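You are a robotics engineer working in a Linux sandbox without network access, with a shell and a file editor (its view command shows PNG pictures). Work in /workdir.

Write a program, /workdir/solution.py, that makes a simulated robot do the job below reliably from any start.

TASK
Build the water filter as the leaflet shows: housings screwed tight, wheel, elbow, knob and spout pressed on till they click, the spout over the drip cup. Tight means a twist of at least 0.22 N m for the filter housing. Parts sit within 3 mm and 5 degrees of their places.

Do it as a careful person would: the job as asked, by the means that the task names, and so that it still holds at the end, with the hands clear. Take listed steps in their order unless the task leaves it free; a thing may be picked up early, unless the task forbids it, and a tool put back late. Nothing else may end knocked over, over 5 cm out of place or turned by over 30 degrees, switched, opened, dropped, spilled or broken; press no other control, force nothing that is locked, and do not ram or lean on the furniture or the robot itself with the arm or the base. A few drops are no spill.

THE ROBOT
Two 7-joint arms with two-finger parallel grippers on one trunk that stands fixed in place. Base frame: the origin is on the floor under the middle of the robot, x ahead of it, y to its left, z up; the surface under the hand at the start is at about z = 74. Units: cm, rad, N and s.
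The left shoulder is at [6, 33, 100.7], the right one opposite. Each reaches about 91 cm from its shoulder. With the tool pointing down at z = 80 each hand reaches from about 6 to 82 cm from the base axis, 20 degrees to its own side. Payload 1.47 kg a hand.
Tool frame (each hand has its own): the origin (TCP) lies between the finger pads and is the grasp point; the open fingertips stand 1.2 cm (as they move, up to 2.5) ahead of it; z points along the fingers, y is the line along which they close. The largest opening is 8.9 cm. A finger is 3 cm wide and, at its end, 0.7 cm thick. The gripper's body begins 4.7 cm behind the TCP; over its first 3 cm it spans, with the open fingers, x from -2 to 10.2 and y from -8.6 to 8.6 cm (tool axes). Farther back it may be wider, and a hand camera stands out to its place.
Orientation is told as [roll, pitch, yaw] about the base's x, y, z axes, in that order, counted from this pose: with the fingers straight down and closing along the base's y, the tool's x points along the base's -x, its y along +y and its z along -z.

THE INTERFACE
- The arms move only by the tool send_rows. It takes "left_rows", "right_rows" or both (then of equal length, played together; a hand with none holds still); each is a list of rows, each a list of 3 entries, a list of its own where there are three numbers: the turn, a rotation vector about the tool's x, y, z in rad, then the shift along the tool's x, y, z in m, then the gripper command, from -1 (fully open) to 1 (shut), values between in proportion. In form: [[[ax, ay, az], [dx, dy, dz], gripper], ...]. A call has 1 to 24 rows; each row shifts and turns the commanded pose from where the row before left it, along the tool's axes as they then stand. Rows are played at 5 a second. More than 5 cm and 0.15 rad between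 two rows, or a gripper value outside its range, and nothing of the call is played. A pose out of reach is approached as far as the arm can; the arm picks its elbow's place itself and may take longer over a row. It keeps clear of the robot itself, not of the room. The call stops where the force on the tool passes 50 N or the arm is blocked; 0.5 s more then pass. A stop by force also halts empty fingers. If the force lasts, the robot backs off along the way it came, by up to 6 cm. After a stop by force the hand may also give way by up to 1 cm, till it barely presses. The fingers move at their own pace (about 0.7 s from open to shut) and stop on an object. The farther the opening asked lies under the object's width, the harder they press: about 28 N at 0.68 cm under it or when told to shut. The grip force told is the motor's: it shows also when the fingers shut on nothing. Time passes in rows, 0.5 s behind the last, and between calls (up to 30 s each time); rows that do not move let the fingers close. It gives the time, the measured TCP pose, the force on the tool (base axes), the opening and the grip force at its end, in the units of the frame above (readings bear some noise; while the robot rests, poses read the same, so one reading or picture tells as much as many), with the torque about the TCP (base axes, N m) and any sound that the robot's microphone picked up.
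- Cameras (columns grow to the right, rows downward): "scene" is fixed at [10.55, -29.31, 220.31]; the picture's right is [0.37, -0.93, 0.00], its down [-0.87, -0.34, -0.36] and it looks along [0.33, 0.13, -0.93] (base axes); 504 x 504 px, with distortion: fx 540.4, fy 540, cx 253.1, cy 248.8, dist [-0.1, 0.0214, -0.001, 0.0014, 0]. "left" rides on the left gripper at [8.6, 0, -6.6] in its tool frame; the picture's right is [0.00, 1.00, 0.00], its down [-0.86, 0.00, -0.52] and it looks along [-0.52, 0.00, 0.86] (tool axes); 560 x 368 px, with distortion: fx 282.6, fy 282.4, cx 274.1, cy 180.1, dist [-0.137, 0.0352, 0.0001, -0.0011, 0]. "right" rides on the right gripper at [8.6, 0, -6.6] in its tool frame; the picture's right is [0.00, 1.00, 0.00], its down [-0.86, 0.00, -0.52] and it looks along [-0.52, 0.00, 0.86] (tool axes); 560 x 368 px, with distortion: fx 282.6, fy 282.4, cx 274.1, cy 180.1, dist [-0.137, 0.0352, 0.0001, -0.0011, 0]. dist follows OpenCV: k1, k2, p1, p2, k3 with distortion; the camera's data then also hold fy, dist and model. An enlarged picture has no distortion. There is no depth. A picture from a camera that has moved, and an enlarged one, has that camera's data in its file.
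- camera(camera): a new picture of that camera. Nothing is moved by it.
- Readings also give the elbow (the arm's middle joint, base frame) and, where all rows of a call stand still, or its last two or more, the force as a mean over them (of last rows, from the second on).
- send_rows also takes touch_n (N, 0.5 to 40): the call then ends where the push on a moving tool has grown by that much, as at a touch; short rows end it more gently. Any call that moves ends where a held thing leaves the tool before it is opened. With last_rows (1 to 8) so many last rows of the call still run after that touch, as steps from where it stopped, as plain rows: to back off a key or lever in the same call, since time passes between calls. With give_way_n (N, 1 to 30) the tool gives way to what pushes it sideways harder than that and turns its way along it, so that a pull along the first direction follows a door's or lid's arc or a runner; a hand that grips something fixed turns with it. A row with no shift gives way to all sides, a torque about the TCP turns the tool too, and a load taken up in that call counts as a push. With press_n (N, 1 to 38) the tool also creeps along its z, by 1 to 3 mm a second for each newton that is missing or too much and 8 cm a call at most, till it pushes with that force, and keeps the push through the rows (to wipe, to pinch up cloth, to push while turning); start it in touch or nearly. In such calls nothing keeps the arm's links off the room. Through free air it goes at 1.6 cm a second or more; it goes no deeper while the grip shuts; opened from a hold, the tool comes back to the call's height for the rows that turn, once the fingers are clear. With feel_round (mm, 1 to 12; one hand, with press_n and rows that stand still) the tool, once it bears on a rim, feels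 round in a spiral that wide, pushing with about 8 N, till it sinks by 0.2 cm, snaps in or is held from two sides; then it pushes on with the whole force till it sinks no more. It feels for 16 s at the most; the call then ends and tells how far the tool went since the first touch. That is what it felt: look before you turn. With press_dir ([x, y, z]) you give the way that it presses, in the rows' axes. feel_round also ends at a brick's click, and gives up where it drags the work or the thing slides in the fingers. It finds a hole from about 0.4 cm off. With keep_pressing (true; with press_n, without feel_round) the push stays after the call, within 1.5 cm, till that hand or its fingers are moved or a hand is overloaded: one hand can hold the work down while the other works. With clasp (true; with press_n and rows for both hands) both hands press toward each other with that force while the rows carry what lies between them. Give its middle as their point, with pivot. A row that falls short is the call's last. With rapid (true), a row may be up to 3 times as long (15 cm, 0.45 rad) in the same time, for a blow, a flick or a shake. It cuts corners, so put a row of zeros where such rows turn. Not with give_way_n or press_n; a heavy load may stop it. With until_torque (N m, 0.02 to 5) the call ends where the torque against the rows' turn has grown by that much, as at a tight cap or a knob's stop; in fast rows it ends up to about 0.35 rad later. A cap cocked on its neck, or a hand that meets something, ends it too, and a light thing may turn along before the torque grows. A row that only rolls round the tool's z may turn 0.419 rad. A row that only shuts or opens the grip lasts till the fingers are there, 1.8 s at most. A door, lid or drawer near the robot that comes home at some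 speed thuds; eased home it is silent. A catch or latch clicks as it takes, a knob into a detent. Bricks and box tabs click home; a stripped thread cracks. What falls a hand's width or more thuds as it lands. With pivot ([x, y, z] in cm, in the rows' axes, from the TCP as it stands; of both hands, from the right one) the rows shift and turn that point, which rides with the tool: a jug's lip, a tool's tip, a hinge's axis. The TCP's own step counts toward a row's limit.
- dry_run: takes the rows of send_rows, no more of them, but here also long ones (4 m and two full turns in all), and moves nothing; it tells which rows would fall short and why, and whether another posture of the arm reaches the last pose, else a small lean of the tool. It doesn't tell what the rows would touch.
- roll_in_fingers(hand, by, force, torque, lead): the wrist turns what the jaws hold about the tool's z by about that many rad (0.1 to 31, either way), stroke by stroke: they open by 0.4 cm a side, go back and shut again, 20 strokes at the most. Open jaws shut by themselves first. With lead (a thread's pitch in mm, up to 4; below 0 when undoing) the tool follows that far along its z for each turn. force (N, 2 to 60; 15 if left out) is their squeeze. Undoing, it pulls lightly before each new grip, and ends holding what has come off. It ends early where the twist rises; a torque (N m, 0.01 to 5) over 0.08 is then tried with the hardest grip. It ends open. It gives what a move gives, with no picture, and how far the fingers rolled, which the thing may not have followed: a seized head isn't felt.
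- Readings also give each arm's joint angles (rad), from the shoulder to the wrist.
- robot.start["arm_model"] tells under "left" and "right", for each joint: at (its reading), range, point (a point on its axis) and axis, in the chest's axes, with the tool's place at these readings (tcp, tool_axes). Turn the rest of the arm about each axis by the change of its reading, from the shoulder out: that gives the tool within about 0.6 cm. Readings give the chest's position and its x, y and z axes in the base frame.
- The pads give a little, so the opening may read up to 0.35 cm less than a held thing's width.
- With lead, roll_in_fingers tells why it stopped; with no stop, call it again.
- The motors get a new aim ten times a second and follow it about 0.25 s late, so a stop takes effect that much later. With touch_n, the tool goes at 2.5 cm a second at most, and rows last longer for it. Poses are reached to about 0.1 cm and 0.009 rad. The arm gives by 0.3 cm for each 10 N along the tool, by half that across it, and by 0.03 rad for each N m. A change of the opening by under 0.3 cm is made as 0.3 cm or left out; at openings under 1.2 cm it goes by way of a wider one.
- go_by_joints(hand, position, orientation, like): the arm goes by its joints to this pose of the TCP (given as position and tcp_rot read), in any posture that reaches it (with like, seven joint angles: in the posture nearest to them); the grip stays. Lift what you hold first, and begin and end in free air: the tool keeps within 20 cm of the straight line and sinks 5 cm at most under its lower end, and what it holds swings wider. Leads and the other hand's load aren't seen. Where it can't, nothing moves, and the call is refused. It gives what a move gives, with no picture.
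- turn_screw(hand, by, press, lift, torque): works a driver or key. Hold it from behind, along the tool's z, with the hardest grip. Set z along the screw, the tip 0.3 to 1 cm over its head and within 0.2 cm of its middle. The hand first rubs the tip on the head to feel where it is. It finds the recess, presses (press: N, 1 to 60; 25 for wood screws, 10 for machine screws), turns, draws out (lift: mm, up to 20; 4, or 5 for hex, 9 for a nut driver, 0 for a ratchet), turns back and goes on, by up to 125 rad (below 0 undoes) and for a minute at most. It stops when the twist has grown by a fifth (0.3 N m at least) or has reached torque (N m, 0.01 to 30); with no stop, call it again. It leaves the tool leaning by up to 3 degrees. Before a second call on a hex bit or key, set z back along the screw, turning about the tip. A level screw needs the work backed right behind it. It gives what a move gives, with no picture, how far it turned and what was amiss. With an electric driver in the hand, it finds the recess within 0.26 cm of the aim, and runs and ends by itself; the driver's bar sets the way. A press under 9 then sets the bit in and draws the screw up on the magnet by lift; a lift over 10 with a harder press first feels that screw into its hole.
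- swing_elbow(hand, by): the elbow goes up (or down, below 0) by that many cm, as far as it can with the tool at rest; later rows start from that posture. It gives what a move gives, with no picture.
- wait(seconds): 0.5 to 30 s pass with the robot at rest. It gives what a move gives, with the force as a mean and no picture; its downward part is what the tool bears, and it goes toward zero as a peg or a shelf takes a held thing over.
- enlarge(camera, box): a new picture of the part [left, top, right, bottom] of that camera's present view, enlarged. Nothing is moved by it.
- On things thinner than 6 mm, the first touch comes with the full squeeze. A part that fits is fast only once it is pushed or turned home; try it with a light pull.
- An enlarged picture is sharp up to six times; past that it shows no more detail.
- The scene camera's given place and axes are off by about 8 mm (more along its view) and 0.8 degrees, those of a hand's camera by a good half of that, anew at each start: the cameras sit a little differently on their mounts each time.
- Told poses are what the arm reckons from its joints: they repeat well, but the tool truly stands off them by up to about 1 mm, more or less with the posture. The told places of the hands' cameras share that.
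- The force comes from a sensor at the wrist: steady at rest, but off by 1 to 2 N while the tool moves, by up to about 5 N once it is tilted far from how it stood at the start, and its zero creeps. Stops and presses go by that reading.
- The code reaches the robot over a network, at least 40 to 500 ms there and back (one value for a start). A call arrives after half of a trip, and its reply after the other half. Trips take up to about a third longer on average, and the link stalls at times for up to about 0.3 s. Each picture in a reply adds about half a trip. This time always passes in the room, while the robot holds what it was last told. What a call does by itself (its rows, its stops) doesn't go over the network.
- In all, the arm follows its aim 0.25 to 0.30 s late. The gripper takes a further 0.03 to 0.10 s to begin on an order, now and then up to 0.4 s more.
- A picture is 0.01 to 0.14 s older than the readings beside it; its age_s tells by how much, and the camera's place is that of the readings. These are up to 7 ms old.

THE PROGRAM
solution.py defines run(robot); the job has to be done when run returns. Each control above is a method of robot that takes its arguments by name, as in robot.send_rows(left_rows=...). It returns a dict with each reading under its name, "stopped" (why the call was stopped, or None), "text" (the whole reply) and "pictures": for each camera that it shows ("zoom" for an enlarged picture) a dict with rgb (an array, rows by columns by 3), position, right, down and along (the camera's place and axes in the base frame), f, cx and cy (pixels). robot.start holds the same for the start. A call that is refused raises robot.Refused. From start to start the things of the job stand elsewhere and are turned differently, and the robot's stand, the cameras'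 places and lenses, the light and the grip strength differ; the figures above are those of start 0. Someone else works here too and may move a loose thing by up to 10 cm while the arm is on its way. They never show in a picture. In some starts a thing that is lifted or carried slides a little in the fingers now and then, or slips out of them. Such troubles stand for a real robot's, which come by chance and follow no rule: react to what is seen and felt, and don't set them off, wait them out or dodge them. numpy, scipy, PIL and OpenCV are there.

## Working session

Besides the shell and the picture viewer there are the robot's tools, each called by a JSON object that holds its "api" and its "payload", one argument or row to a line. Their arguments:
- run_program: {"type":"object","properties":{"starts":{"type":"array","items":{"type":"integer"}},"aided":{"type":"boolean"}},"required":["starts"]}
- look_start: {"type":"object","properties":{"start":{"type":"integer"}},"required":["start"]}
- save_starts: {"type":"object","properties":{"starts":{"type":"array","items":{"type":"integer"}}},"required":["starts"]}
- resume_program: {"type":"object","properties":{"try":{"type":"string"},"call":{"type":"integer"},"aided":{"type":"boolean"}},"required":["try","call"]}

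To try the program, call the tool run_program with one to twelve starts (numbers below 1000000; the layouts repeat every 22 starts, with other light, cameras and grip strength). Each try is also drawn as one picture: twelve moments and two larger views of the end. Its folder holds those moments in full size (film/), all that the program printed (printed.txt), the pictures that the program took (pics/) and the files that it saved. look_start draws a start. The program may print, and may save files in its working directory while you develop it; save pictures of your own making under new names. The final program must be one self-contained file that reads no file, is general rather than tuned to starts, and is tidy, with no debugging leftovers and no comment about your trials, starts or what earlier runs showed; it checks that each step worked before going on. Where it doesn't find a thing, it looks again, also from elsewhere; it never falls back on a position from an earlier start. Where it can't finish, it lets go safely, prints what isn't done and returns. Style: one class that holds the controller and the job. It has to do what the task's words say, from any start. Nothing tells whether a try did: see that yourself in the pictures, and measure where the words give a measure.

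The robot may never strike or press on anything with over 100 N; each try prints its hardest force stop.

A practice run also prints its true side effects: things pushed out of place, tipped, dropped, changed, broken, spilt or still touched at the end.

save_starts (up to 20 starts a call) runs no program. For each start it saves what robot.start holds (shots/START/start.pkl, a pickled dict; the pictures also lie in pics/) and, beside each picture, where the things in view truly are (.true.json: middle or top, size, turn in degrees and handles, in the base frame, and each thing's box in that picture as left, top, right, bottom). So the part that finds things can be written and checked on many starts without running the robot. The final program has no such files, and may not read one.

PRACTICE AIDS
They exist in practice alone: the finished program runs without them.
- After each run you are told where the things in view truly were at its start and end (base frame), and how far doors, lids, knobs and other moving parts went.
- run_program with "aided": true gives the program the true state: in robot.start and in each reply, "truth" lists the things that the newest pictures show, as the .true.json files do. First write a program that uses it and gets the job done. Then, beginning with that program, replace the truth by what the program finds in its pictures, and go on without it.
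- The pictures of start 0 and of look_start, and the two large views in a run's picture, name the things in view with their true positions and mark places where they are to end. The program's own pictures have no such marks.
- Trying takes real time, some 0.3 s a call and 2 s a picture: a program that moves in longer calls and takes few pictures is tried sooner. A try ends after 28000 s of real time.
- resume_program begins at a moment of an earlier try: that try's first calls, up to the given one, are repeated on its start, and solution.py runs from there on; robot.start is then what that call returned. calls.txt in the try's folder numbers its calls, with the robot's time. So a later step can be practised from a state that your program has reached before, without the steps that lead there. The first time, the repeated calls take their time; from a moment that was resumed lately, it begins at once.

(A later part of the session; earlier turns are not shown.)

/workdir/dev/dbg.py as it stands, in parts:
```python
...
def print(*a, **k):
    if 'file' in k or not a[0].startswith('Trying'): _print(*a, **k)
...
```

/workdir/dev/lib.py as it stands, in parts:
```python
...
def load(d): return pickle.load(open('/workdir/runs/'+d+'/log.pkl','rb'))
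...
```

```bash
cd /workdir; sed -n 1,80p solution.py; ls runs/003_start0/pics | head -40
```

```text
"""Builds the water filter kit as its leaflet shows, with two arms and their hand cameras.

Lengths are in cm, angles in rad, forces in N. A pose is a 4 x 4 matrix. A part's own frame has
its origin under the part and z along its axis.
"""
import re
from collections import namedtuple
from contextlib import suppress
from functools import cache, partial
from itertools import product
from types import SimpleNamespace

import cv2
import numpy as np
from scipy.sparse.csgraph import dijkstra
from scipy.spatial.transform import Rotation

X, Y, Z = np.eye(3)
TABLE, TABLE_FRONT = 74.0, 30.0
HANDS = ("left", "right")
FINGERS_DOWN = np.diag([-1.0, 1.0, -1.0])
WIDEST = 8.88
CROSSING = 20
STILL = (np.zeros(3), np.zeros(3))
EIGHTHS = np.arange(8) * np.pi / 4


# ---------------------------------------------------------------- poses

def unit(v):
    return v / np.maximum(np.linalg.norm(v, axis=-1, keepdims=True), 1e-9)


def turn(vector):
    return cv2.Rodrigues(np.array(vector, float))[0]


def turn_vector(matrix):
    return Rotation.from_matrix(matrix).as_rotvec()


def pose(place=(0, 0, 0), axes=np.eye(3)):
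    result = np.eye(4)
    result[:3, :3], result[:3, 3] = axes, place
    return result


def yawed(place, yaw):
    return pose(place, turn(Z * yaw))


def turns_of(count):
    """A full turn about z, in so many even steps."""
    return np.array([yawed((0, 0, 0), 2 * np.pi * index / count) for index in range(count)])


def is_upright(frame):
    return frame[2, 2] > 0.98


def twisted(twist):
    return pose(twist[:3], turn(twist[3:]))


def inverse(frame):
    return pose(-frame[:3, 3] @ frame[:3, :3], frame[:3, :3].T)


def carry(frame, points):
    return np.asarray(points, float) @ frame[:3, :3].T + frame[:3, 3]


def shifted(frame, shift):
    return pose(shift) @ frame


def axes_along(z, y_hint=Y):
    """Right-handed axes with the given z, and y as near to the hint as it can be."""
    z = unit(np.array(z, float))
    x = np.cross(y_hint, z)
000_left.json
000_left.png
000_right.json
000_right.png
000_scene.json
000_scene.png
003_scene.json
003_scene.png
004_zoom.json
004_zoom.png
005_zoom.json
005_zoom.png
006_zoom.json
006_zoom.png
007_zoom.json
007_zoom.png
008_zoom.json
008_zoom.png
009_zoom.json
009_zoom.png
010_zoom.json
010_zoom.png
011_zoom.json
011_zoom.png
012_zoom.json
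012_zoom.png
014_right.json
014_right.png
015_zoom.json
015_zoom.png
016_zoom.json
016_zoom.png
```

```bash
cd /workdir; mkdir -p v; python - <<'E'
import glob,cv2,numpy as np,os
fs=sorted(glob.glob('runs/003_start0/pics/*_zoom.png'))
print(len(fs),[os.path.basename(f) for f in fs])
ims=[]
for f in fs[:24]:
    im=cv2.imread(f); im=cv2.resize(im,(300,220)); cv2.putText(im,os.path.basename(f)[:3],(4,18),0,0.6,(0,0,255),2); ims.append(im)
while len(ims)%6: ims.append(np.zeros_like(ims[0]))
cv2.imwrite('v/leaf_all.png',np.vstack([np.hstack(ims[i:i+6]) for i in range(0,len(ims),6)]))
E
grep -n -iE "leaflet|wheel" src/h_job.py | head -30
```

```text
11 ['004_zoom.png', '005_zoom.png', '006_zoom.png', '007_zoom.png', '008_zoom.png', '009_zoom.png', '010_zoom.png', '011_zoom.png', '012_zoom.png', '015_zoom.png', '016_zoom.png']
```

View /workdir/v/leaf_all.png

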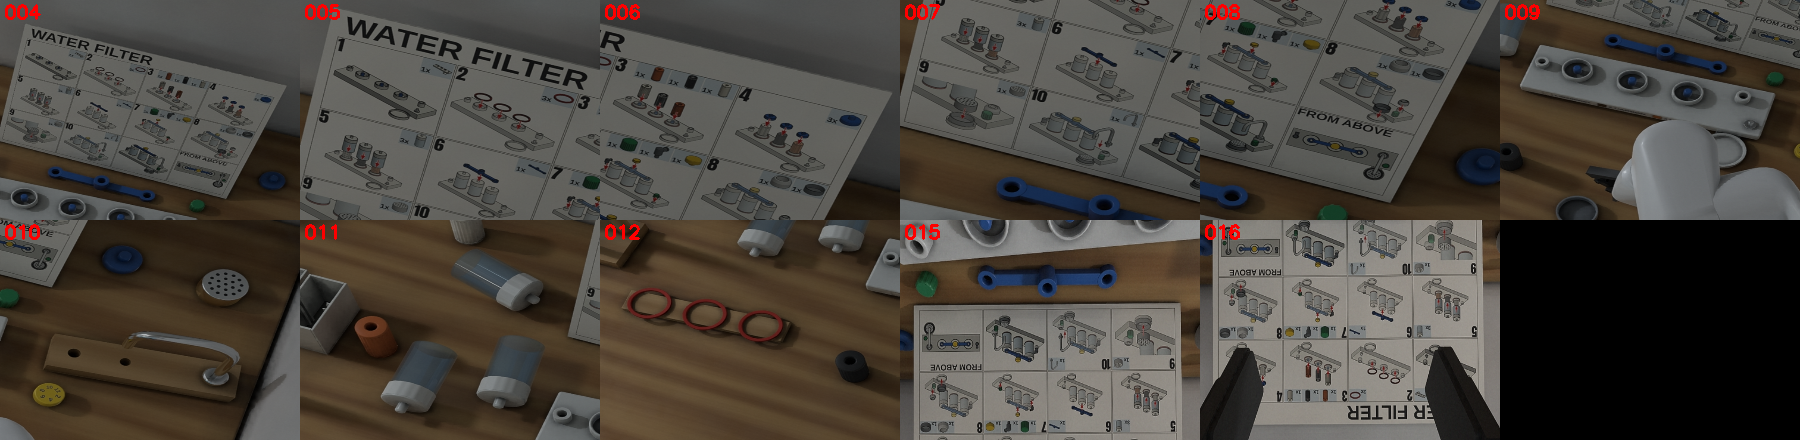

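```bash
cd /workdir; grep -n -iE "STEPS|JOB|cartridge|leaflet" solution.py | head -50; ls src; ls shots | head -50; ls runs | awk -F_ '{print $1}' | uniq | tr '\n' ' '
```

```text
1:"""Builds the water filter kit as its leaflet shows, with two arms and their hand cameras.
53:    """A full turn about z, in so many even steps."""
135:            steps = np.arange(0.3 - half[axis], half[axis] - 0.2, spacing * 2)
137:                line = np.tile(np.insert(signs, axis, 0) * half, (len(steps), 1))
138:                line[:, axis] = steps
140:                tangents.append(np.tile(frame[:3, axis], (len(steps), 1)))
368:    kind(f"{name} cartridge", [hold(3.56, (4.4, 7), (4.4,)), hold(3.56, (2.4, 5), (2.4,), cost=1.0)], rests=[UPRIGHT, SIDE],
371:CAP = kind("cartridge cap", [hold(1.38, (1.25, 2.15), (1.25,)), hold(4.32, (0.25, 1), (0.25,), cost=1.0),
621:            steps = np.linspace(-1, 1, 41) * max(2.5 * width * scale, 4)
622:            across = edge_strength(view, pixels[:, None] + steps[:, None] * normals[:, None], normals)[0]
625:            offsets.append((steps[1:-1] + fine.clip(-1, 1) * (steps[1] - steps[0])) / scale)
816:    """Heights over the table of the walls and of the leaflets that lean in front of the back wall."""
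844:    steps = np.arange(-round(reach / step), round(reach / step) + 1) * step
845:    return np.array([a * first + b * second for a in steps for b in steps if np.hypot(a, b) < reach + step / 2])
1283:            steps = np.linspace(*stops[list(leg)], int(lengths[leg] / 2.5) + 2)[1:]
1284:            tools, links = tools_at(arm, steps), arm_points(arm, steps)
1435:# ---------------------------------------------------------------- the robot and its job
1503:    def send(self, hand, steps, **options):
1506:        rows = [[[float(a) for a in twist], [float(d) / 100 for d in shift], grip] for twist, shift in steps]
1514:        steps = [inverse(first) @ second for first, second in zip(tools, tools[1:])]
1515:        return self.send(hand, [(turn_vector(step[:3, :3]), step[:3, 3]) for step in steps], **options)
2088:    # ------------------------------------------------------------ the job
2151:            for steps in range(2, 25):
2152:                if crowding(relief, spread(sweep[:steps + 1], NECK), (1, 1, 0, 0)).any():
2154:                cost = cost_of(thing_at(SPOUT, sweep[steps]))
2155:                options += [(cost - 0.3 * min(steps, 9) + move.cost + (reach <= steps) * (10 + steps - reach),
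2156:                             move, sweep[:min(reach, steps + 1)]) for move, reach in reaches if reach > 2 and cost is not None]
a_geometry.py
b_parts.py
c_vision.py
d_planning.py
e_robot.py
f_finding.py
g_handling.py
h_job.py
0
1
10
11
12
13
14
15
16
17
18
19
2
3
4
5
6
7
8
9
002 003 004 005 006 007 008 009 010 011 012 013 014 015 016 017 018 019 020 021 022 023 024 025 026 027 028 029 030 031 032 033 034 035 036 037 038 039 040 041 042 043 044 045 046 047 048 049 050 051 052 053 054 055 056 057 058 059 060 061 062 063 064 065 066 067 068 069 070 071 072 
```

```bash
cd /workdir; python - <<'E'
import cv2,numpy as np
im=cv2.imread('runs/003_start0/pics/016_zoom.png'); print(im.shape)
im=cv2.rotate(im,cv2.ROTATE_180)
im=np.clip(im.astype(float)*1.5,0,255).astype(np.uint8)
cv2.imwrite('v/leaf_a.png',im)
E
```

```text
(369, 560, 3)
```

View /workdir/v/leaf_a.png

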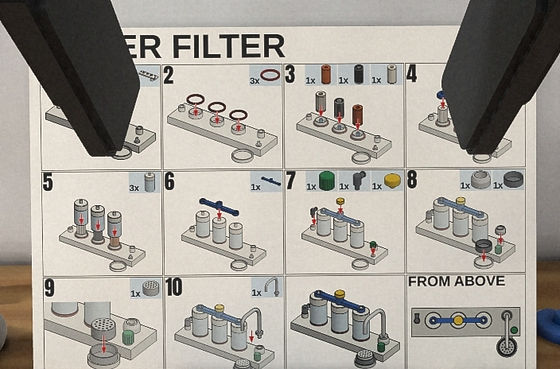

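```bash
cd /workdir; sed -n 360,450p solution.py; sed -n 2088,2417p solution.py
```

```text
                   tube(2.8, 4.7, 1.09, 0.6, OUTLET), tube(2.8, 4.32, 0.99, 0.48, INLET),
                   tube(0.3, 1.4, 3.43, 2.96, HOLDER), tube(0.3, 0.7, 2.96, at=HOLDER, has_rims=False),
                   *(tube(2.8, 4.29, 2.24, 1.93, at) for at in STAGES)],
            blue=[tube(2.8, 4.57, 0.61, at=at) for at in STAGES],
            chrome=[tube(2.8, 3.2, 0.86, at=VALVE), tube(3.2, 4.23, 0.4, at=VALVE)])
RING = kind("sealing ring", [hold(0.98, (0.08, 0.5), (0.08,), (0, np.pi), Y * 2.26)], raised=[1.2], reversible=True,
            red=[tube(0, 0.4, 2.78, 2.32)])
SEDIMENT, CARBON, MINERAL = (
    kind(f"{name} cartridge", [hold(3.56, (4.4, 7), (4.4,)), hold(3.56, (2.4, 5), (2.4,), cost=1.0)], rests=[UPRIGHT, SIDE],
         reversible=True, **{colour: [tube(0, 6.87, 1.78, 0.64)]})
    for name, colour in (("sediment", "white"), ("carbon", "black"), ("mineral", "orange")))
CAP = kind("cartridge cap", [hold(1.38, (1.25, 2.15), (1.25,)), hold(4.32, (0.25, 1), (0.25,), cost=1.0),
                             hold(4.32, (-0.75, 0), (-0.75, -1.2), turned=OVER, cost=2.0)], tumbles=[(0, 144, 0)],
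           blue=[*hollow(0, 0.98, 2.16, 1.88, 0.68), tube(0.98, 2.12, 0.68)])
HOUSING = kind("filter housing", [hold(5.5, (7.1, 9.25), (7.1,)), hold(5.38, (3.6, 6.2), (3.6,), cost=1.0),
                                  hold(5.38, (-3.4, -0.8), (-3.4,), turned=OVER, cost=2.0)], rests=[UPRIGHT, SIDE],
               glass=[tube(0, 6.97, 2.69)], white=[tube(6.97, 9.3, 2.75), tube(9.3, 10.72, 0.59)])
BAR = kind("top bar", [hold(2.56, (1.2, 2.75), (1.2,), np.arange(6) * np.pi / 6)], symmetry=2, tumbles=[(90, 0, 0)],
           blue=[tube(0, 2.72, 1.3, 0.64), *(solid for side in (-1, 1) for solid in (
               tube(0, 1.12, 1.3, 0.64, X * side * 8.3), box((side * 4.15 - 3.1, -0.79, 0.1), (side * 4.15 + 3.1, 0.79, 1.04))))])
KNOB = kind("knob", [hold(2.34, (0.5, 2.0), (0.5,)), hold(2.34, (-1.5, 0), (-1.5,), turned=OVER, cost=2.0)],
            rests=[UPRIGHT, SIDE], tumbles=[OVER], green=hollow(0, 1.98, 1.17, 0.4, 1.3))
WHEEL = kind("wheel", [hold(3.2, (1.1, 2.1), (1.1, 0.5)), hold(3.2, (-2.05, -1.05), (-2.05, -2.7), turned=OVER, cost=2.0),
                       hold(2.15, (-0.5, 0.5), (-0.7,), at=Z * 1.07, turned=(90, 0, 0), cost=2.5)],
             rests=[UPRIGHT, SIDE, OVER], raised=[1.4], yellow=[tube(0, 1.0, 0.59), tube(1.0, 2.11, 1.61)])
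ELBOW = kind("elbow", [hold(1.8, (1.6, 3.5), (1.6,), (np.pi / 2, -np.pi / 2)),
                       hold(3.3, (2.0, 3.35), (1.6, 1.0, 0.4), (0, np.pi), Y * 0.74, cost=0.5),
                       *(hold(3.3, (-0.6, 0.6), (-0.75,), (0, np.pi), (0, 0.74, 2.67), side, 1.5) for side in (SIDE, OTHER_SIDE)),
                       *(hold(3.55, (-0.45, 0.45), (-0.75,), (np.pi / 2, -np.pi / 2), Z * 1.78, side, 2.5) for side in (SIDE, OTHER_SIDE)),
                       *(hold(width, (-0.35, 0.35), (-0.75,), (spin, spin + np.pi), at, side, 3.0) for side in (SIDE, OTHER_SIDE)
                         for width, spin, at in ((1.0, 0, Z * 0.35), (1.46, np.pi / 2, (0, 1.9, 2.67))))],
             symmetry=1, rests=[SIDE, OTHER_SIDE], raised=[1.13],
             grey=[tube(0, 1.27, 0.5), tube(1.27, 3.55, 0.9),
                   tube(0.6, 2.05, 0.63, at=Z * 2.67, along=Y, has_rims=False),
                   tube(2.05, 2.39, 0.73, at=Z * 2.67, along=Y, has_rims=False)])
COLLAR = kind("spout collar", [hold(3.54, (0.25, 1.3), (0.25,)), hold(3.54, (-1.3, 0), (-1.3,), turned=OVER, cost=2.0)],
              tumbles=[SIDE, (0, 111, 0), OVER], chrome=[tube(0, 1.3, 1.75, 1.13), tube(1.3, 1.92, 1.42, 1.13)])
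CUP = kind("drip cup", [hold(5.82, (0.9, 2.15), (0.9,)), hold(5.82, (-1.6, 0), (-1.6,), turned=OVER, cost=2.0)],
           tumbles=[SIDE, OVER], grey=hollow(2.13, 0, 2.91, 2.6, 1.83))
GRID = kind("drip grid", [hold(5.1, (1.7, 2.55), (1.9, 0.5)), hold(5.1, (-2, 0), (-2,), turned=OVER, cost=2.0)],
            tumbles=[SIDE, OVER], chrome=hollow(0, 2.5, 2.54, 2.3, 2.3))
SPOUT = kind("spout", [hold(1.2, (7.6, 10.6), (7.5,), [-np.pi / 2]), hold(1.2, (7.6, 10.6), (7.5,), [np.pi / 2], cost=5.0),
                       *(hold(1.2, (12.4, 13.6), (11.5,), (np.pi / 2, -np.pi / 2), Y * y, cost=2.0, is_firm=False) for y in (-4.5, -6.5)),
                       hold(1.2, (5, 7.5), (5,), (0, np.pi), cost=6.0, is_firm=False),
                       *(hold(1.2, (-0.3, 0.4), (-0.45,), (spin, spin + np.pi), at, side, 9.0, False) for side in (SIDE, OTHER_SIDE)
                         for spin, at in ((np.pi / 2, (0, -5.2, 13)), (0, (0, -10.5, 9.4)), (0, Z * 9)))],
             symmetry=1, rests=[SIDE, OTHER_SIDE], raised=[0.6],
             chrome=[tube(0, 1.8, 0.6), tube(1.8, 2.3, 1.3), tube(2.3, 2.55, 1.06), tube(2.55, 10, 0.6, has_rims=False),
                     *bend(np.array([0, -3, 10]), 3, 0, np.pi / 2, 0.6),
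                     tube(3, 7.5, 0.6, at=Z * 13, along=-Y, has_rims=False),
                     *bend(np.array([0, -7.5, 10]), 3, np.pi / 2, np.pi, 0.6),
                     tube(8.4, 10, 0.6, at=Y * -10.5, has_rims=False)])
NECK = SPOUT.shape.skin[SPOUT.shape.skin[:, 2] > 2.6]
FROM_ABOVE = [grasp for grasp in SPOUT.grasps if grasp.tool[2, 2] < -0.6 and abs(grasp.tool[0, 1]) > 0.9]
STAND = kind("spout's stand", symmetry=1, wood=[box((-2.55, -17.8, 0), (2.55, 2.5, 2.4))],
             black=[tube(2.4, 2.41, 0.56, at=Y * -9.7), tube(2.4, 2.41, 0.66, at=Y * -15.2)])
NEXT_KIT = kind("kit next to the filter's", symmetry=1, wood=[box((-1.7, -4.9, 0), (6.6, 16, 2.4))],
                green=[tube(2.4, 7.7, 0.5, at=Y * y) for y in (0, 6, 12)],
                chrome=[tube(2.4, top, radius, at=(4.7, y, 0), has_rims=False)
                        for top, radius in ((10, 1.3), (14.9, 0.7)) for y in (-3.1, 2.9, 8.9)],
                white=[box((12.6, -8.2, 0), (21.1, -3.8, 8.2)), box((12.5, 0.1, 0), (24.7, 16, 1.5))])
SEARCH_ORDER = [[BAR, RING, CAP, MINERAL, KNOB, WHEEL, HOUSING], [CUP, SEDIMENT, CARBON, GRID, COLLAR], [ELBOW, SPOUT]]


def thing_at(kind, frame, score=1.0, flat=True):
    """A thing as it is known: where it is, how sure that is, and whether it rests on the table or a holder."""
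    return SimpleNamespace(kind=kind, frame=frame, score=score, flat=flat, is_examined=False)


def among(item, items):
    return any(item is other for other in items)


def seat(kind, at, height, depth, drop=0.0, clicks=False):
    """A part's place on the base, how deep it goes in there, and how far above it the fingers let go."""
    frame = pose(at + Z * height)
    return SimpleNamespace(kind=kind, frame=frame, frames=frame @ turns_of(kind.symmetry), depth=depth, drop=drop, clicks=clicks)


TIGHT = 0.3
LIKE_THEIR_SEATS = (COLLAR, CUP, GRID)
SEATS = [*(seat(RING, at, 2.8, 0.2, drop=1.65) for at in STAGES),
         *(seat(kind, at, 2.8, 1.8) for kind, at in zip((SEDIMENT, CARBON, MINERAL), STAGES)),
         *(seat(CAP, at, 9.0, 0.8) for at in STAGES),
         *(seat(HOUSING, at, 3.3, 7.5, drop=0.6) for at in STAGES),
         seat(BAR, STAGES[1], 12.68, 1.4), seat(KNOB, VALVE, 3.1, 1.2, clicks=True),
         seat(ELBOW, INLET, 3.05, 1.3, clicks=True), seat(WHEEL, STAGES[1], 14.45, 1.0, clicks=True),
         seat(COLLAR, OUTLET, 2.8, 1.95), seat(CUP, HOLDER, 0.77, 0.7), seat(GRID, HOLDER, 1.15, 1.8),
         seat(SPOUT, OUTLET, 2.9, 1.9, clicks=True)]


    # ------------------------------------------------------------ the job

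    def move_to_seat(self, thing, seat, relief):
        """The best move of a thing to its seat, or else to its perch; or None.

        A thing that has a perch goes straight to its seat only if it stands and can be held firmly.
        """
        perches = [perch for perch in self.perches if perch.kind is thing.kind]
        ways = [(perch, None) for perch in perches]
        if thing.frame[2, 2] > 0.9 or not perches:
            ways.insert(0, (seat, [grasp for grasp in thing.kind.grasps if grasp.is_firm]))
        for place, choice in ways:
            goals = shifted(goals_at(self.base, place), 0.25 * Z)
            move = best_move(self.arms, thing, relief, goals, relief, place.depth + 2.5, choice)
            if move:
                return SimpleNamespace(**{**vars(move), "cost": move.cost + 6 * (place is not seat)}, seat=place)
        return None

    def add_perch(self, perch, leeway):
        """Finds the turns in which a part can stand loosely in a socket, to be gripped anew from above."""
        home = last_seat(perch.kind)
        relief, frames, skin_of = self.relief_before(home, []), perch.frame @ turns_of(24), perch.kind.shape.skin
        moves = [self.move_to_seat(thing_at(perch.kind, self.base.frame @ frame), home, relief) for frame in frames]
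        costs = np.array([move.cost if move else BLOCKED for move in moves])
        costs += crowding(relief, spread(self.base.frame @ frames, skin_of[skin_of[:, 2] > 2.5]), (0, 0, BLOCKED, 0))
        perch.frames = frames[costs < costs.min() + leeway]
        self.perches.append(perch)

    def relief_before(self, seat, things):
        """The relief with these things, and the filter as it will stand when the seat's turn comes."""
        before = SEATS[:[other is seat for other in SEATS].index(True)]
        return relief_of(self.ground, [thing_at(built(before), self.base.frame), *things])

    def shift_aside(self, thing, seat):
        """Moves a thing to a free spot, best one from where a hand can take it to its seat. Tells if it could."""
        relief, later = self.relief(thing), self.relief_before(seat, self.others(thing, self.base))
        if best_move(self.arms, thing, relief) is None:
            return False
        options = []
        for rest in thing.kind.rests + thing.kind.tumbles:
            for rank, goals in enumerate(free_places(later, thing.kind, rest, 6)):
                if options and min(cost for cost, _, _ in options) < 4 + 0.5 * rank:
                    break
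                for some in [goals] if is_round(thing.kind, rest) else [goals[first::6] for first in range(min(len(goals), 6))]:
                    move = best_move(self.arms, thing, relief, shifted(some, 0.25 * Z), relief, 3)
                    if move:
                        onward = self.move_to_seat(thing_at(thing.kind, shifted(move.goal, -0.25 * Z)), seat, later)
                        options.append((move.cost + 0.5 * rank + (onward.cost if onward else 40 - 8 * rest[2, 2]), move, some))
        if not options:
            return False
        _, move, goals = min(options, key=lambda option: option[0])
        self.take(move)
        self.lift(HOVER)
        self.set_down(goals if is_round(thing.kind, move.goal) else shifted(move.goal[None], -0.25 * Z))
        return True

    def swing_spout(self, spout, cost_of):
        """Turns the standing spout about its stem toward where it costs least; None there means no use. Tells if it could."""
        relief, options = self.relief(spout), []
        moves = list(filter(None, (best_move(self.arms, spout, relief, choice=[grasp]) for grasp in FROM_ABOVE)))
        for way in (1, -1):
            sweep = spout.frame @ turns_of(48)[way * np.arange(25)]
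            reaches = [(move, reach_along(self.arms[move.hand], relief, move.joints, sweep @ move.grasp.tool, 2.4)) for move in moves]
            for steps in range(2, 25):
                if crowding(relief, spread(sweep[:steps + 1], NECK), (1, 1, 0, 0)).any():
                    break
                cost = cost_of(thing_at(SPOUT, sweep[steps]))
                options += [(cost - 0.3 * min(steps, 9) + move.cost + (reach <= steps) * (10 + steps - reach),
                             move, sweep[:min(reach, steps + 1)]) for move, reach in reaches if reach > 2 and cost is not None]
        if options:
            _, move, sweep = min(options, key=lambda option: option[0])
            self.turn_in_place(move, inverse(sweep[0]) @ sweep)
        return bool(options)

    def swing_spout_clear(self, spout, blocked, choice):
        """Turns the spout so that the blocked thing can be reached. Tells if it could."""
        home = last_seat(SPOUT)
        later = self.relief_before(home, self.others(self.base, *self.loose()))

        def cost_of(turned):
            pick = best_move(self.arms, blocked, relief_of(self.ground, [*self.others(spout, blocked), turned]), choice=choice)
            if pick is None:
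                return None
            onward = self.move_to_seat(turned, home, later)
            to_base = distance_to(BASE.shape, carry(inverse(self.base.frame) @ turned.frame, NECK) * (1, 1, 0)).min()
            return pick.cost + (onward.cost if onward else 30) + 0.5 * max(8 - to_base, 0)

        return self.swing_spout(spout, cost_of)

    def swing_spout_to_hand(self, spout, seat):
        """Turns the spout so that a hand can take it straight to its seat, best with its foot in sight. Tells if it did."""
        relief, goals = self.relief(spout), shifted(goals_at(self.base, seat), 0.25 * Z)
        firm = [grasp for grasp in SPOUT.grasps if grasp.is_firm]
        aims = [([grasp for grasp in firm if grasp.tool[1, 0] > 0.2], 7), (firm, BLOCKED)]

        def cost_of(turned, choice, limit):
            onward = best_move(self.arms, turned, relief, goals, relief, seat.depth + 2.5, choice)
            return onward.cost if onward and onward.cost < limit else None

        for choice, limit in aims[self.spout_swings >= 2:]:
            if spout.frame[2, 2] < 0.99 or cost_of(spout, choice, limit + 4) is not None:
                break
            if self.swing_spout(spout, partial(cost_of, choice=choice, limit=limit)):
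                self.spout_swings += 1
                return True
        return False

    def aim_spout(self, spout, seat):
        """Takes a spout that has gone home askew by its neck, and turns it over the drip cup. Tells if it did."""
        def askew():
            return heading((inverse(self.base.frame @ seat.frame) @ spout.frame)[:, 0])

        if abs(askew()) < 0.04 + 0.015 * self.spout_aims or not is_upright(spout.frame):
            return False
        move = best_move(self.arms, spout, self.relief(spout), choice=[grasp for grasp in FROM_ABOVE if not grasp.is_firm])
        if move is None:
            return False
        self.spout_aims += 1
        self.take(move)
        self.move_load(spout.frame @ yawed((0, 0, 0), -askew()), 0.12, touch_n=8)
        self.send(self.hand, [STILL] * 5)
        self.let_go()
        self.check_placed(spout, self.base.frame @ seat.frame)
        return True

    def clear_way_to(self, blocked, choice=None):
        """Moves away a part that keeps the hands from the blocked one; the spout is turned in its stand. Tells if it could."""
        def distance(other):
            return distance_to(other.kind.shape, carry(inverse(other.frame), [middle_of(blocked)]))[0]

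        near = sorted((other for other in self.loose() if other is not blocked and distance(other) < 30), key=distance)
        if best_move(self.arms, blocked, self.relief(blocked), choice=choice):
            return False
        for count, other in enumerate(near):
            if best_move(self.arms, blocked, self.relief(blocked, *near[:count + 1]), choice=choice):
                if other.kind is SPOUT and other.frame[2, 2] > 0.9 and self.swing_spout_clear(other, blocked, choice):
                    return True
                return self.shift_aside(other, last_seat(other.kind)) or self.clear_way_to(other)
        return False

    def pluck_out(self, thing):
        """Takes a thing out of a tight spot by whatever grip there is room for. Tells if it could."""
        relief, choice = self.relief(thing), rough_grasps(thing)
        rest = pose(-Z * (thing.kind.shape.skin @ thing.frame[2, :3]).min(), thing.frame[:3, :3])
        goals = np.vstack(free_places(relief, thing.kind, rest, 3))
        move = best_move(self.arms, thing, relief, shifted(goals, 0.25 * Z), relief, 3, choice)
        if move is None:
            return self.clear_way_to(thing, choice)
        self.take(move)
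        self.lift(HOVER)
        self.set_down(goals)
        self.examine_anew(thing)
        return True

    def bring_in_reach(self, thing, seat):
        """Makes a thing easier to take; before it comes to a rough grip, the thing is looked at closely."""
        if self.clear_way_to(thing) or self.shift_aside(thing, seat):
            return
        if not thing.is_examined:
            self.examine_anew(thing)
        elif not self.pluck_out(thing):
            raise self.miss(thing, f"no hand can get at the {thing.kind.name}")

    def fetch_early(self):
        """Moves the parts out that the growing filter would shut in."""
        for thing in self.loose():
            seat = last_seat(thing.kind)
            fixed = self.others(self.base, *self.loose())
            now = best_move(self.arms, thing, relief_of(self.ground, [self.base, *fixed]))
            later = best_move(self.arms, thing, self.relief_before(seat, fixed))
            if now and (later is None or later.cost > now.cost + 4):
                self.bring_in_reach(thing, seat)
                return False
        return True

    def misfit(self, thing, seat):
        """How far a part shows from its seat, in units of what a picture can tell; a click counts for more than that."""
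        local, middle = inverse(self.base.frame @ seat.frame) @ thing.frame, thing.kind.middle
        shift, symmetry = np.linalg.norm(carry(local, middle) - middle), thing.kind.symmetry
        if thing.kind is RING:
            return shift / 0.42
        yaw = np.abs(np.angle(np.exp(1j * heading(local[:, 0]) * symmetry))) / symmetry
        leeway = 2.5 if self.has_clicked(seat) else 1
        return max(max(shift / 0.55, angle_between(local[:3, 2], Z) / 0.14) / leeway, yaw / 0.1 * (symmetry <= 2))

    def was_felt(self, seat):
        """Whether the hand has felt a part go home there; a ring is let fall, and goes by sight alone."""
        if seat.clicks or seat.kind is HOUSING:
            return among(seat, self.fast)
        return seat is self.last_reached or seat.kind is RING

    def hangs(self, ring, seat):
        """Whether a ring hangs on its collar so that it is better pressed down than taken up anew."""
        offset = self.offset(ring, seat)
        if offset > 2 or not 0.7 < abs(ring.frame[2, 2]) < 0.999:
            return False
        return offset < 1.1 and self.ring_wipes < 2 or not self.move_to_seat(ring, seat, self.relief(ring))

    def put_in(self, move):
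        thing, seat = move.thing, move.seat
        self.take(move)
        if self.has_clicked(seat):
            self.glide(self.hand, shifted(self.tool(self.hand), 1.5 * Z), 0.3, touch_n=35)
        self.fast = [other for other in self.fast if other is not seat]
        self.lift(HOVER)
        self.brought.append(thing.kind)
        goal = self.insert(seat)
        if seat.clicks:
            self.press_home(seat)
        elif thing.kind is RING:
            self.centre_load(goal)
            self.ring_wipes = 0
        self.last_reached = seat
        self.let_go()
        self.check_placed(thing, goal if thing.kind is HOUSING else shifted(goal, -Z * seat.drop))

    def fetch(self, candidates, seat):
        """Puts one of the candidates into the seat, or else makes that easier."""
        if seat.kind is SPOUT and not self.has_clicked(seat) and self.swing_spout_to_hand(candidates[0], seat):
            return
        if seat.kind is COLLAR and candidates[0].is_examined and not candidates[0].flat and self.shift_aside(candidates[0], seat):
            self.examine_anew(candidates[0])  # which end is up shows only against the table
            return
        move = cheapest(self.move_to_seat(thing, seat, self.relief(thing)) for thing in candidates)
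        if move:
            self.put_in(move)
        elif not self.clear_way_to(thing_at(seat.kind, shifted(goals_at(self.base, seat)[0], 0.25 * Z))):
            pick = cheapest(best_move(self.arms, thing, self.relief(thing)) for thing in candidates)
            self.bring_in_reach(pick.thing if pick else candidates[0], seat)

    def advance(self):
        """Takes one step toward filling the first open seat; tells if it is filled."""
        seat = self.open_seats()[0]
        if not self.loose(seat.kind):
            raise Failure(f"no {seat.kind.name} is to be seen")
        thing = min(self.loose(seat.kind), key=lambda thing: self.misfit(thing, seat))
        misfit = self.misfit(thing, seat)
        if seat.kind is SPOUT and self.has_clicked(seat) and misfit < 4 and self.aim_spout(thing, seat):
            return False
        if misfit < 1 and self.was_felt(seat):
            self.things = self.others(thing)
            self.set_filled([*self.filled, seat])
            return True
        if misfit < 2 and seat.kind is HOUSING:
            self.screw_tight(thing, seat)
        elif not (seat.kind is RING and self.hangs(thing, seat) and self.press_ring_down(thing, seat)):
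            self.fetch([thing] if misfit < 6 else self.loose(seat.kind), seat)
        return False

    def put_away(self):
        """Puts the load down on a free spot, or else where it came from, or else where it is."""
        load, hand = self.load, self.hand
        self.glide(hand, shifted(self.tool(hand), Z * 4), 1.5, touch_n=15)
        relief = self.relief()
        places = [goal for rest in load.kind.rests for goals in free_places(relief, load.kind, rest, 4) for goal in goals]
        for goals in filter(None, (places, [load.came_from])):
            with suppress(Failure):
                if self.load is not None and self.holding():
                    self.set_down(np.array(goals))
        if self.load is not None and self.holding():
            self.glide(hand, shifted(self.tool(hand), Z * (TABLE - self.tool(hand)[2, 3])), 0.5, touch_n=5)
            self.let_go()

    def free_hand(self):
        """Puts down what the working hand holds and takes it clear."""
        if self.load is not None and self.holding():
            self.put_away()
        if self.load is not None:
            self.set_opening(self.hand, max(self.gap(self.hand), self.load.grasp.width) + 0.8)
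            self.things, self.load = self.others(self.load), None
        self.glide(self.hand, raised(self.tool(self.hand), HOVER), 1.5, touch_n=15)

    def inspect(self):
        """Looks the filter over from three sides."""
        self.review(self.views_of(carry(self.base.frame, (0, -2, 8)), 32, 3))
        return True

    def persist(self, step):
        """Repeats a step till it tells that it is done, and sets right what went wrong on the way."""
        failure, point = None, None
        for _ in range(16):
            try:
                if point is not None:
                    self.free_hand()
                    self.look_again(point, getattr(failure, "suspect", None))
                    point = None
                if step():
                    return
            except (Failure, ValueError) as trouble:
                print(f"Trying again: {trouble}.")
                failure, point = trouble, self.tool(self.hand)[:3, 3]
        raise failure or Failure("a part cannot be brought to its place")

    def build(self):
        self.survey()
        self.add_perch(seat(ELBOW, STAGES[1], 14.15, 1.27), 2)
        self.add_perch(seat(SPOUT, OUTLET, 3.2, 1.6), 7)
        self.persist(self.fetch_early)
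        self.fill_seats()

    def fill_seats(self):
        for _ in range(2 * len(SEATS)):
            if self.open_seats():
                self.persist(self.advance)
                if not self.open_seats():
                    self.persist(self.inspect)

    def withdraw(self):
        """Lets go of all and folds both arms back, as far as that can be."""
        with suppress(Failure):
            if self.load is not None:
                self.free_hand()
        for hand in sorted(HANDS, key=lambda hand: hand != self.hand):
            with suppress(Failure):
                self.follow(hand, parked(self.joints(hand)), None)

    def work(self):
        try:
            self.build()
        except Exception as failure:
            print(f"Giving up: {failure}.")
        self.withdraw()
        if self.open_seats():
            print("Not in place:", ", ".join(seat.kind.name for seat in self.open_seats()) + ".")
        else:
            print("The water filter is built.")


def run(robot):
    FilterBuilder(robot).work()
```

```bash
cd /workdir; python - <<'E'
import glob,json
for s in (0,1,2):
    for f in glob.glob(f'shots/{s}/pics/*scene.true.json'):
        d=json.load(open(f))
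        L=d if isinstance(d,list) else d.get('things',d)
        print(s,[ (x.get('name') if isinstance(x,dict) else x) for x in L])
E
ls v | head -100
```

```text
0 ['water filter base', 'sealing ring', 'sediment cartridge', 'cartridge cap', 'sealing ring', 'carbon cartridge', 'cartridge cap', 'sealing ring', 'mineral cartridge', 'cartridge cap', 'top bar', 'spout collar', 'drip cup', 'drip grid', 'filter housing', 'filter housing']
1 ['water filter base', 'sealing ring', 'sediment cartridge', 'cartridge cap', 'sealing ring', 'carbon cartridge', 'cartridge cap', 'sealing ring', 'mineral cartridge', 'cartridge cap', 'top bar', 'spout collar', 'drip cup', 'drip grid', 'filter housing', 'filter housing']
2 ['water filter base', 'sealing ring', 'sediment cartridge', 'cartridge cap', 'sealing ring', 'carbon cartridge', 'cartridge cap', 'sealing ring', 'mineral cartridge', 'cartridge cap', 'top bar', 'spout collar', 'drip cup', 'drip grid', 'filter housing', 'filter housing']
a.png
b.png
c.png
f22.png
f24.png
f26.png
f27.png
f28.png
f29.png
f30.png
f31.png
f33.png
f34.png
f35.png
f38.png
f39.png
f40.png
f41.png
leaf_a.png
leaf_all.png
o0.png
o1.png
```

```bash
cd /workdir; ls -d runs/00[2-9]_* runs/01[0-2]_* | tr '\n' ' '; echo; for d in runs/*; do n=$(ls $d/pics 2>/dev/null | grep -c zoom.png); [ "$n" -gt 0 ] && echo -n "$d:$n "; done | cut -c1-1500; echo; sed -n 812,835p solution.py; python - <<'E'
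import json
print(open('/workdir/shots/0/pics/000_scene.json').read()[:600])
E
```

```text
runs/002_start1 runs/003_start0 runs/004_start0 runs/005_start0 runs/005_start1 runs/005_start2 runs/005_start3 runs/006_start0 runs/006_start16 runs/007_start16 runs/008_start16 runs/009_start16 runs/010_start16 runs/011_start22 runs/011_start23 runs/011_start24 runs/011_start25 runs/011_start26 runs/011_start27 runs/011_start28 runs/011_start29 runs/011_start30 runs/011_start31 runs/012_start32 runs/012_start33 runs/012_start34 runs/012_start35 runs/012_start36 runs/012_start37 runs/012_start38 runs/012_start39 runs/012_start40 runs/012_start41 
runs/003_start0:11 runs/004_start0:18 runs/007_start16:39 runs/008_start16:22 runs/021_start27:1 runs/025_start26:20 runs/025_start31:20 runs/036_start45:9 runs/036_start47:9 runs/036_start51:9 runs/036_start56:9 runs/036_start57:9 runs/036_start58:9 runs/036_start59:9 runs/036_start60:9 runs/048_start98:1 runs/051_start98:5 runs/052_start98:1 

    return cv2.morphologyEx(np.uint8(wood), cv2.MORPH_OPEN, square(0.8)) > 0, framed & ~seen


def room_of(wood):
    """Heights over the table of the walls and of the leaflets that lean in front of the back wall."""
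    broad = cv2.morphologyEx(np.uint8(wood), cv2.MORPH_OPEN, square(3)) > 0
    x, y = np.moveaxis(MAP, -1, 0)
    right = np.percentile(np.where(broad, y, 0).min(1)[broad.any(1)], 25)
    back = np.percentile(np.where(broad, x, 0).max(0)[broad.any(0)], 85)
    walls = (y < right) | (x > back)
    covered = cv2.morphologyEx(np.uint8(~wood & ~walls & (x > back - 24)), cv2.MORPH_OPEN, square(13)) > 0
    depth = np.cumsum(covered, 0) * MAP_CELL
    return np.where(walls, 130, np.where(depth > 0, (1 + 2.5 * depth).clip(None, 30), 0)).astype(np.float32)


def searched(views, kind, frame, shifts, turns):
    """The pose, among these small changes of it, at which the thing's edges are best borne out; and how well."""
    pivot = carry(frame, kind.middle)
    scores, count = np.zeros((len(turns), len(shifts))) - 0.3 * np.linalg.norm(shifts, axis=1), 20
    for view in views:
        points, _, normals = visible_edges(view, kind.shape, frame, kind.shape.half.max() ** 0.5 / 4)
        if len(points) > 8:
            moves = pixels_of(view, points.mean(0) + shifts) - pixels_of(view, points.mean(0))
            count += len(points)
{"position": [10.55, -29.31, 220.31], "right": [0.3668, -0.9303, 0.0], "down": [-0.8697, -0.3429, -0.3551], "along": [0.3303, 0.1302, -0.9348], "f": 540.4, "cx": 253.1, "cy": 248.8, "fy": 540.0, "dist": [-0.1, 0.0214, -0.001, 0.0014, 0], "model": "radial", "age_s": 0.092}
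```

```bash
cd /workdir; python - <<'E'
import json,cv2,numpy as np
ims=[]
for s in range(20):
    c=json.load(open(f'shots/{s}/pics/000_scene.json')); im=cv2.imread(f'shots/{s}/pics/000_scene.png')
    # front view of a leaning plane along the back of the table
    ys=np.linspace(55,-65,900); ts=np.linspace(32,-8,300)
    Yg,T=np.meshgrid(ys,ts)
    P=np.stack([76+0.4*T,Yg,74+0.9*T],-1)-np.array(c['position'])
    R=np.array([c['right'],c['down'],c['along']]); Q=P.reshape(-1,3)@R.T
    K=np.array([[c['f'],0,c['cx']],[0,c['fy'],c['cy']],[0,0,1]])
    px=cv2.projectPoints(Q,np.zeros(3),np.zeros(3),K,np.array(c['dist']))[0].reshape(300,900,2).astype(np.float32)
    o=cv2.remap(im,px[...,0],px[...,1],cv2.INTER_CUBIC)
    o=np.clip(o*(170/np.percentile(o,90)),0,255).astype(np.uint8)
    cv2.putText(o,str(s),(4,22),0,0.8,(0,0,255),2); ims.append(o)
cv2.imwrite('v/leaf_b.png',np.vstack([np.hstack(ims[i:i+2]) for i in range(0,8,2)]))
E
```

```text
(no output)
```

View /workdir/v/leaf_b.png

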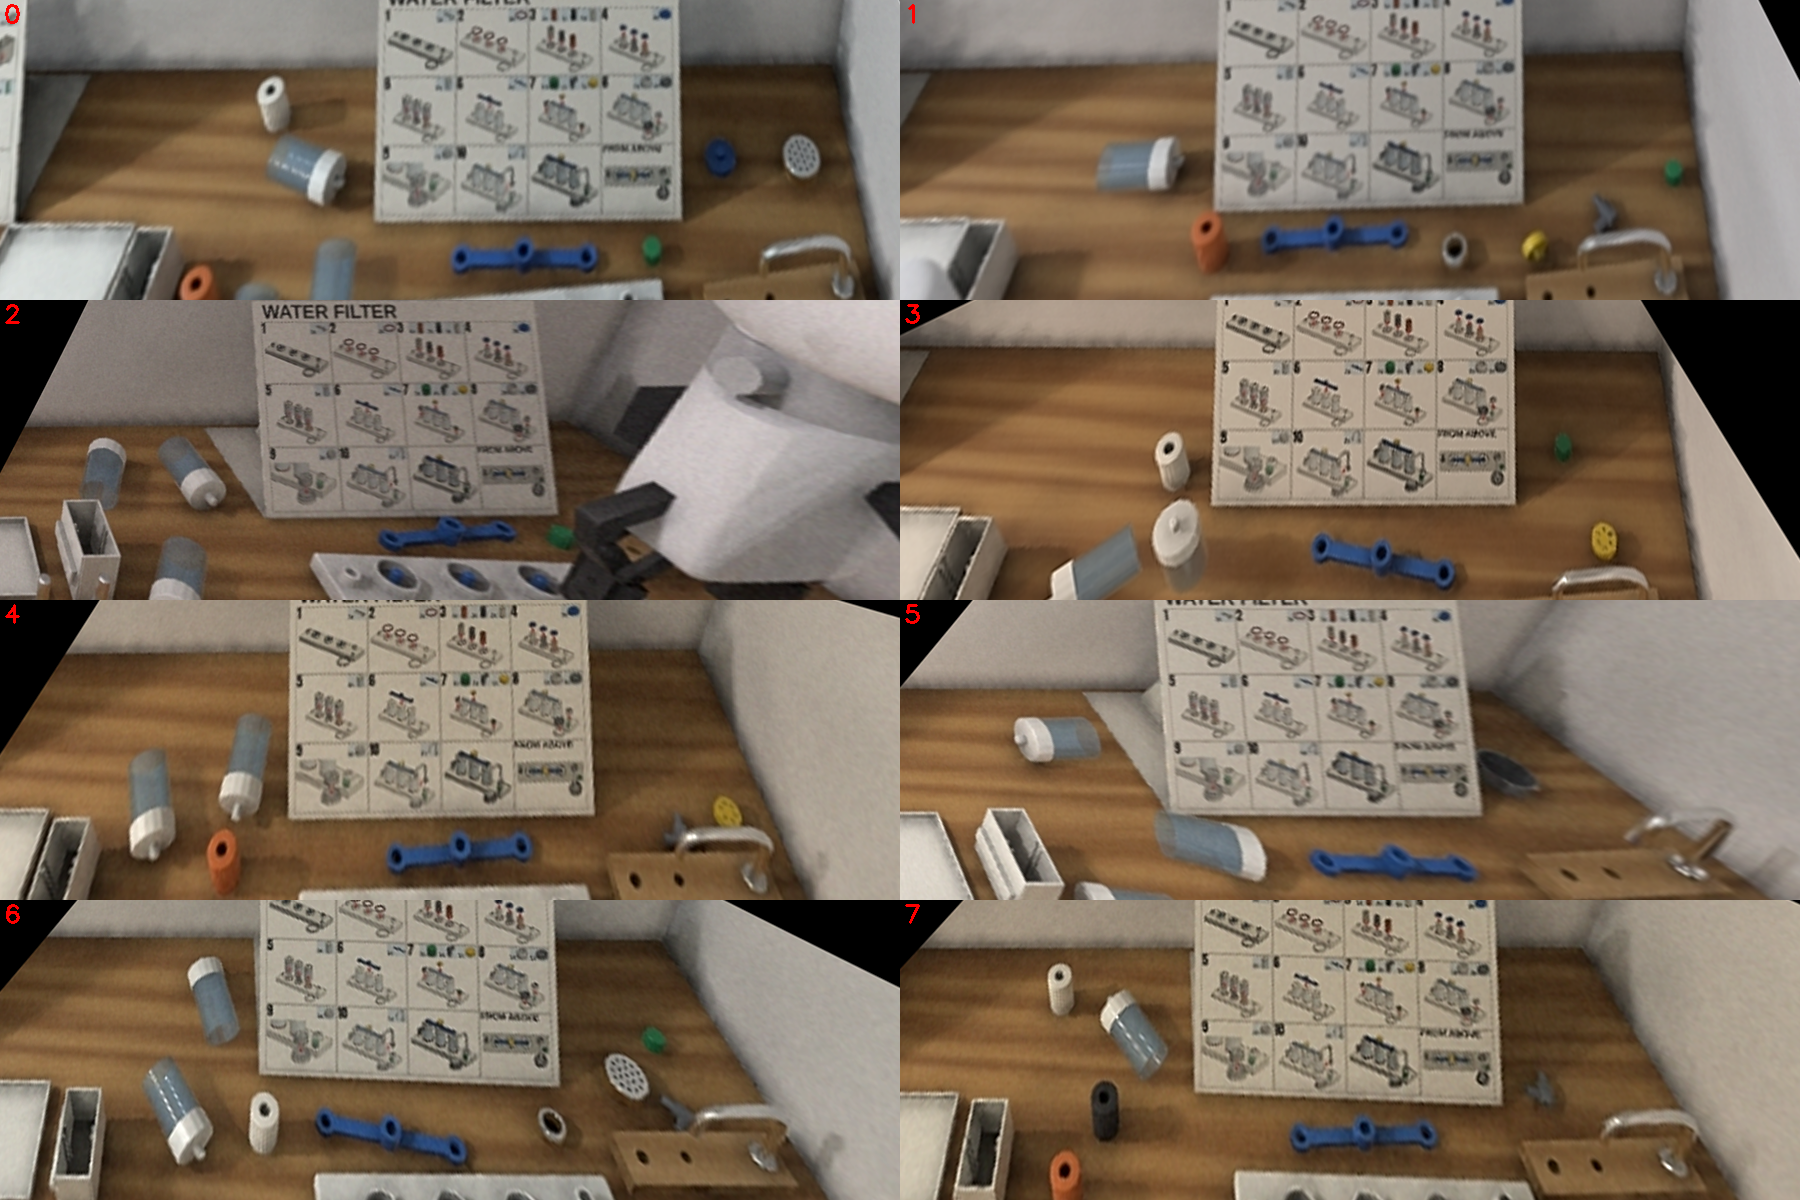

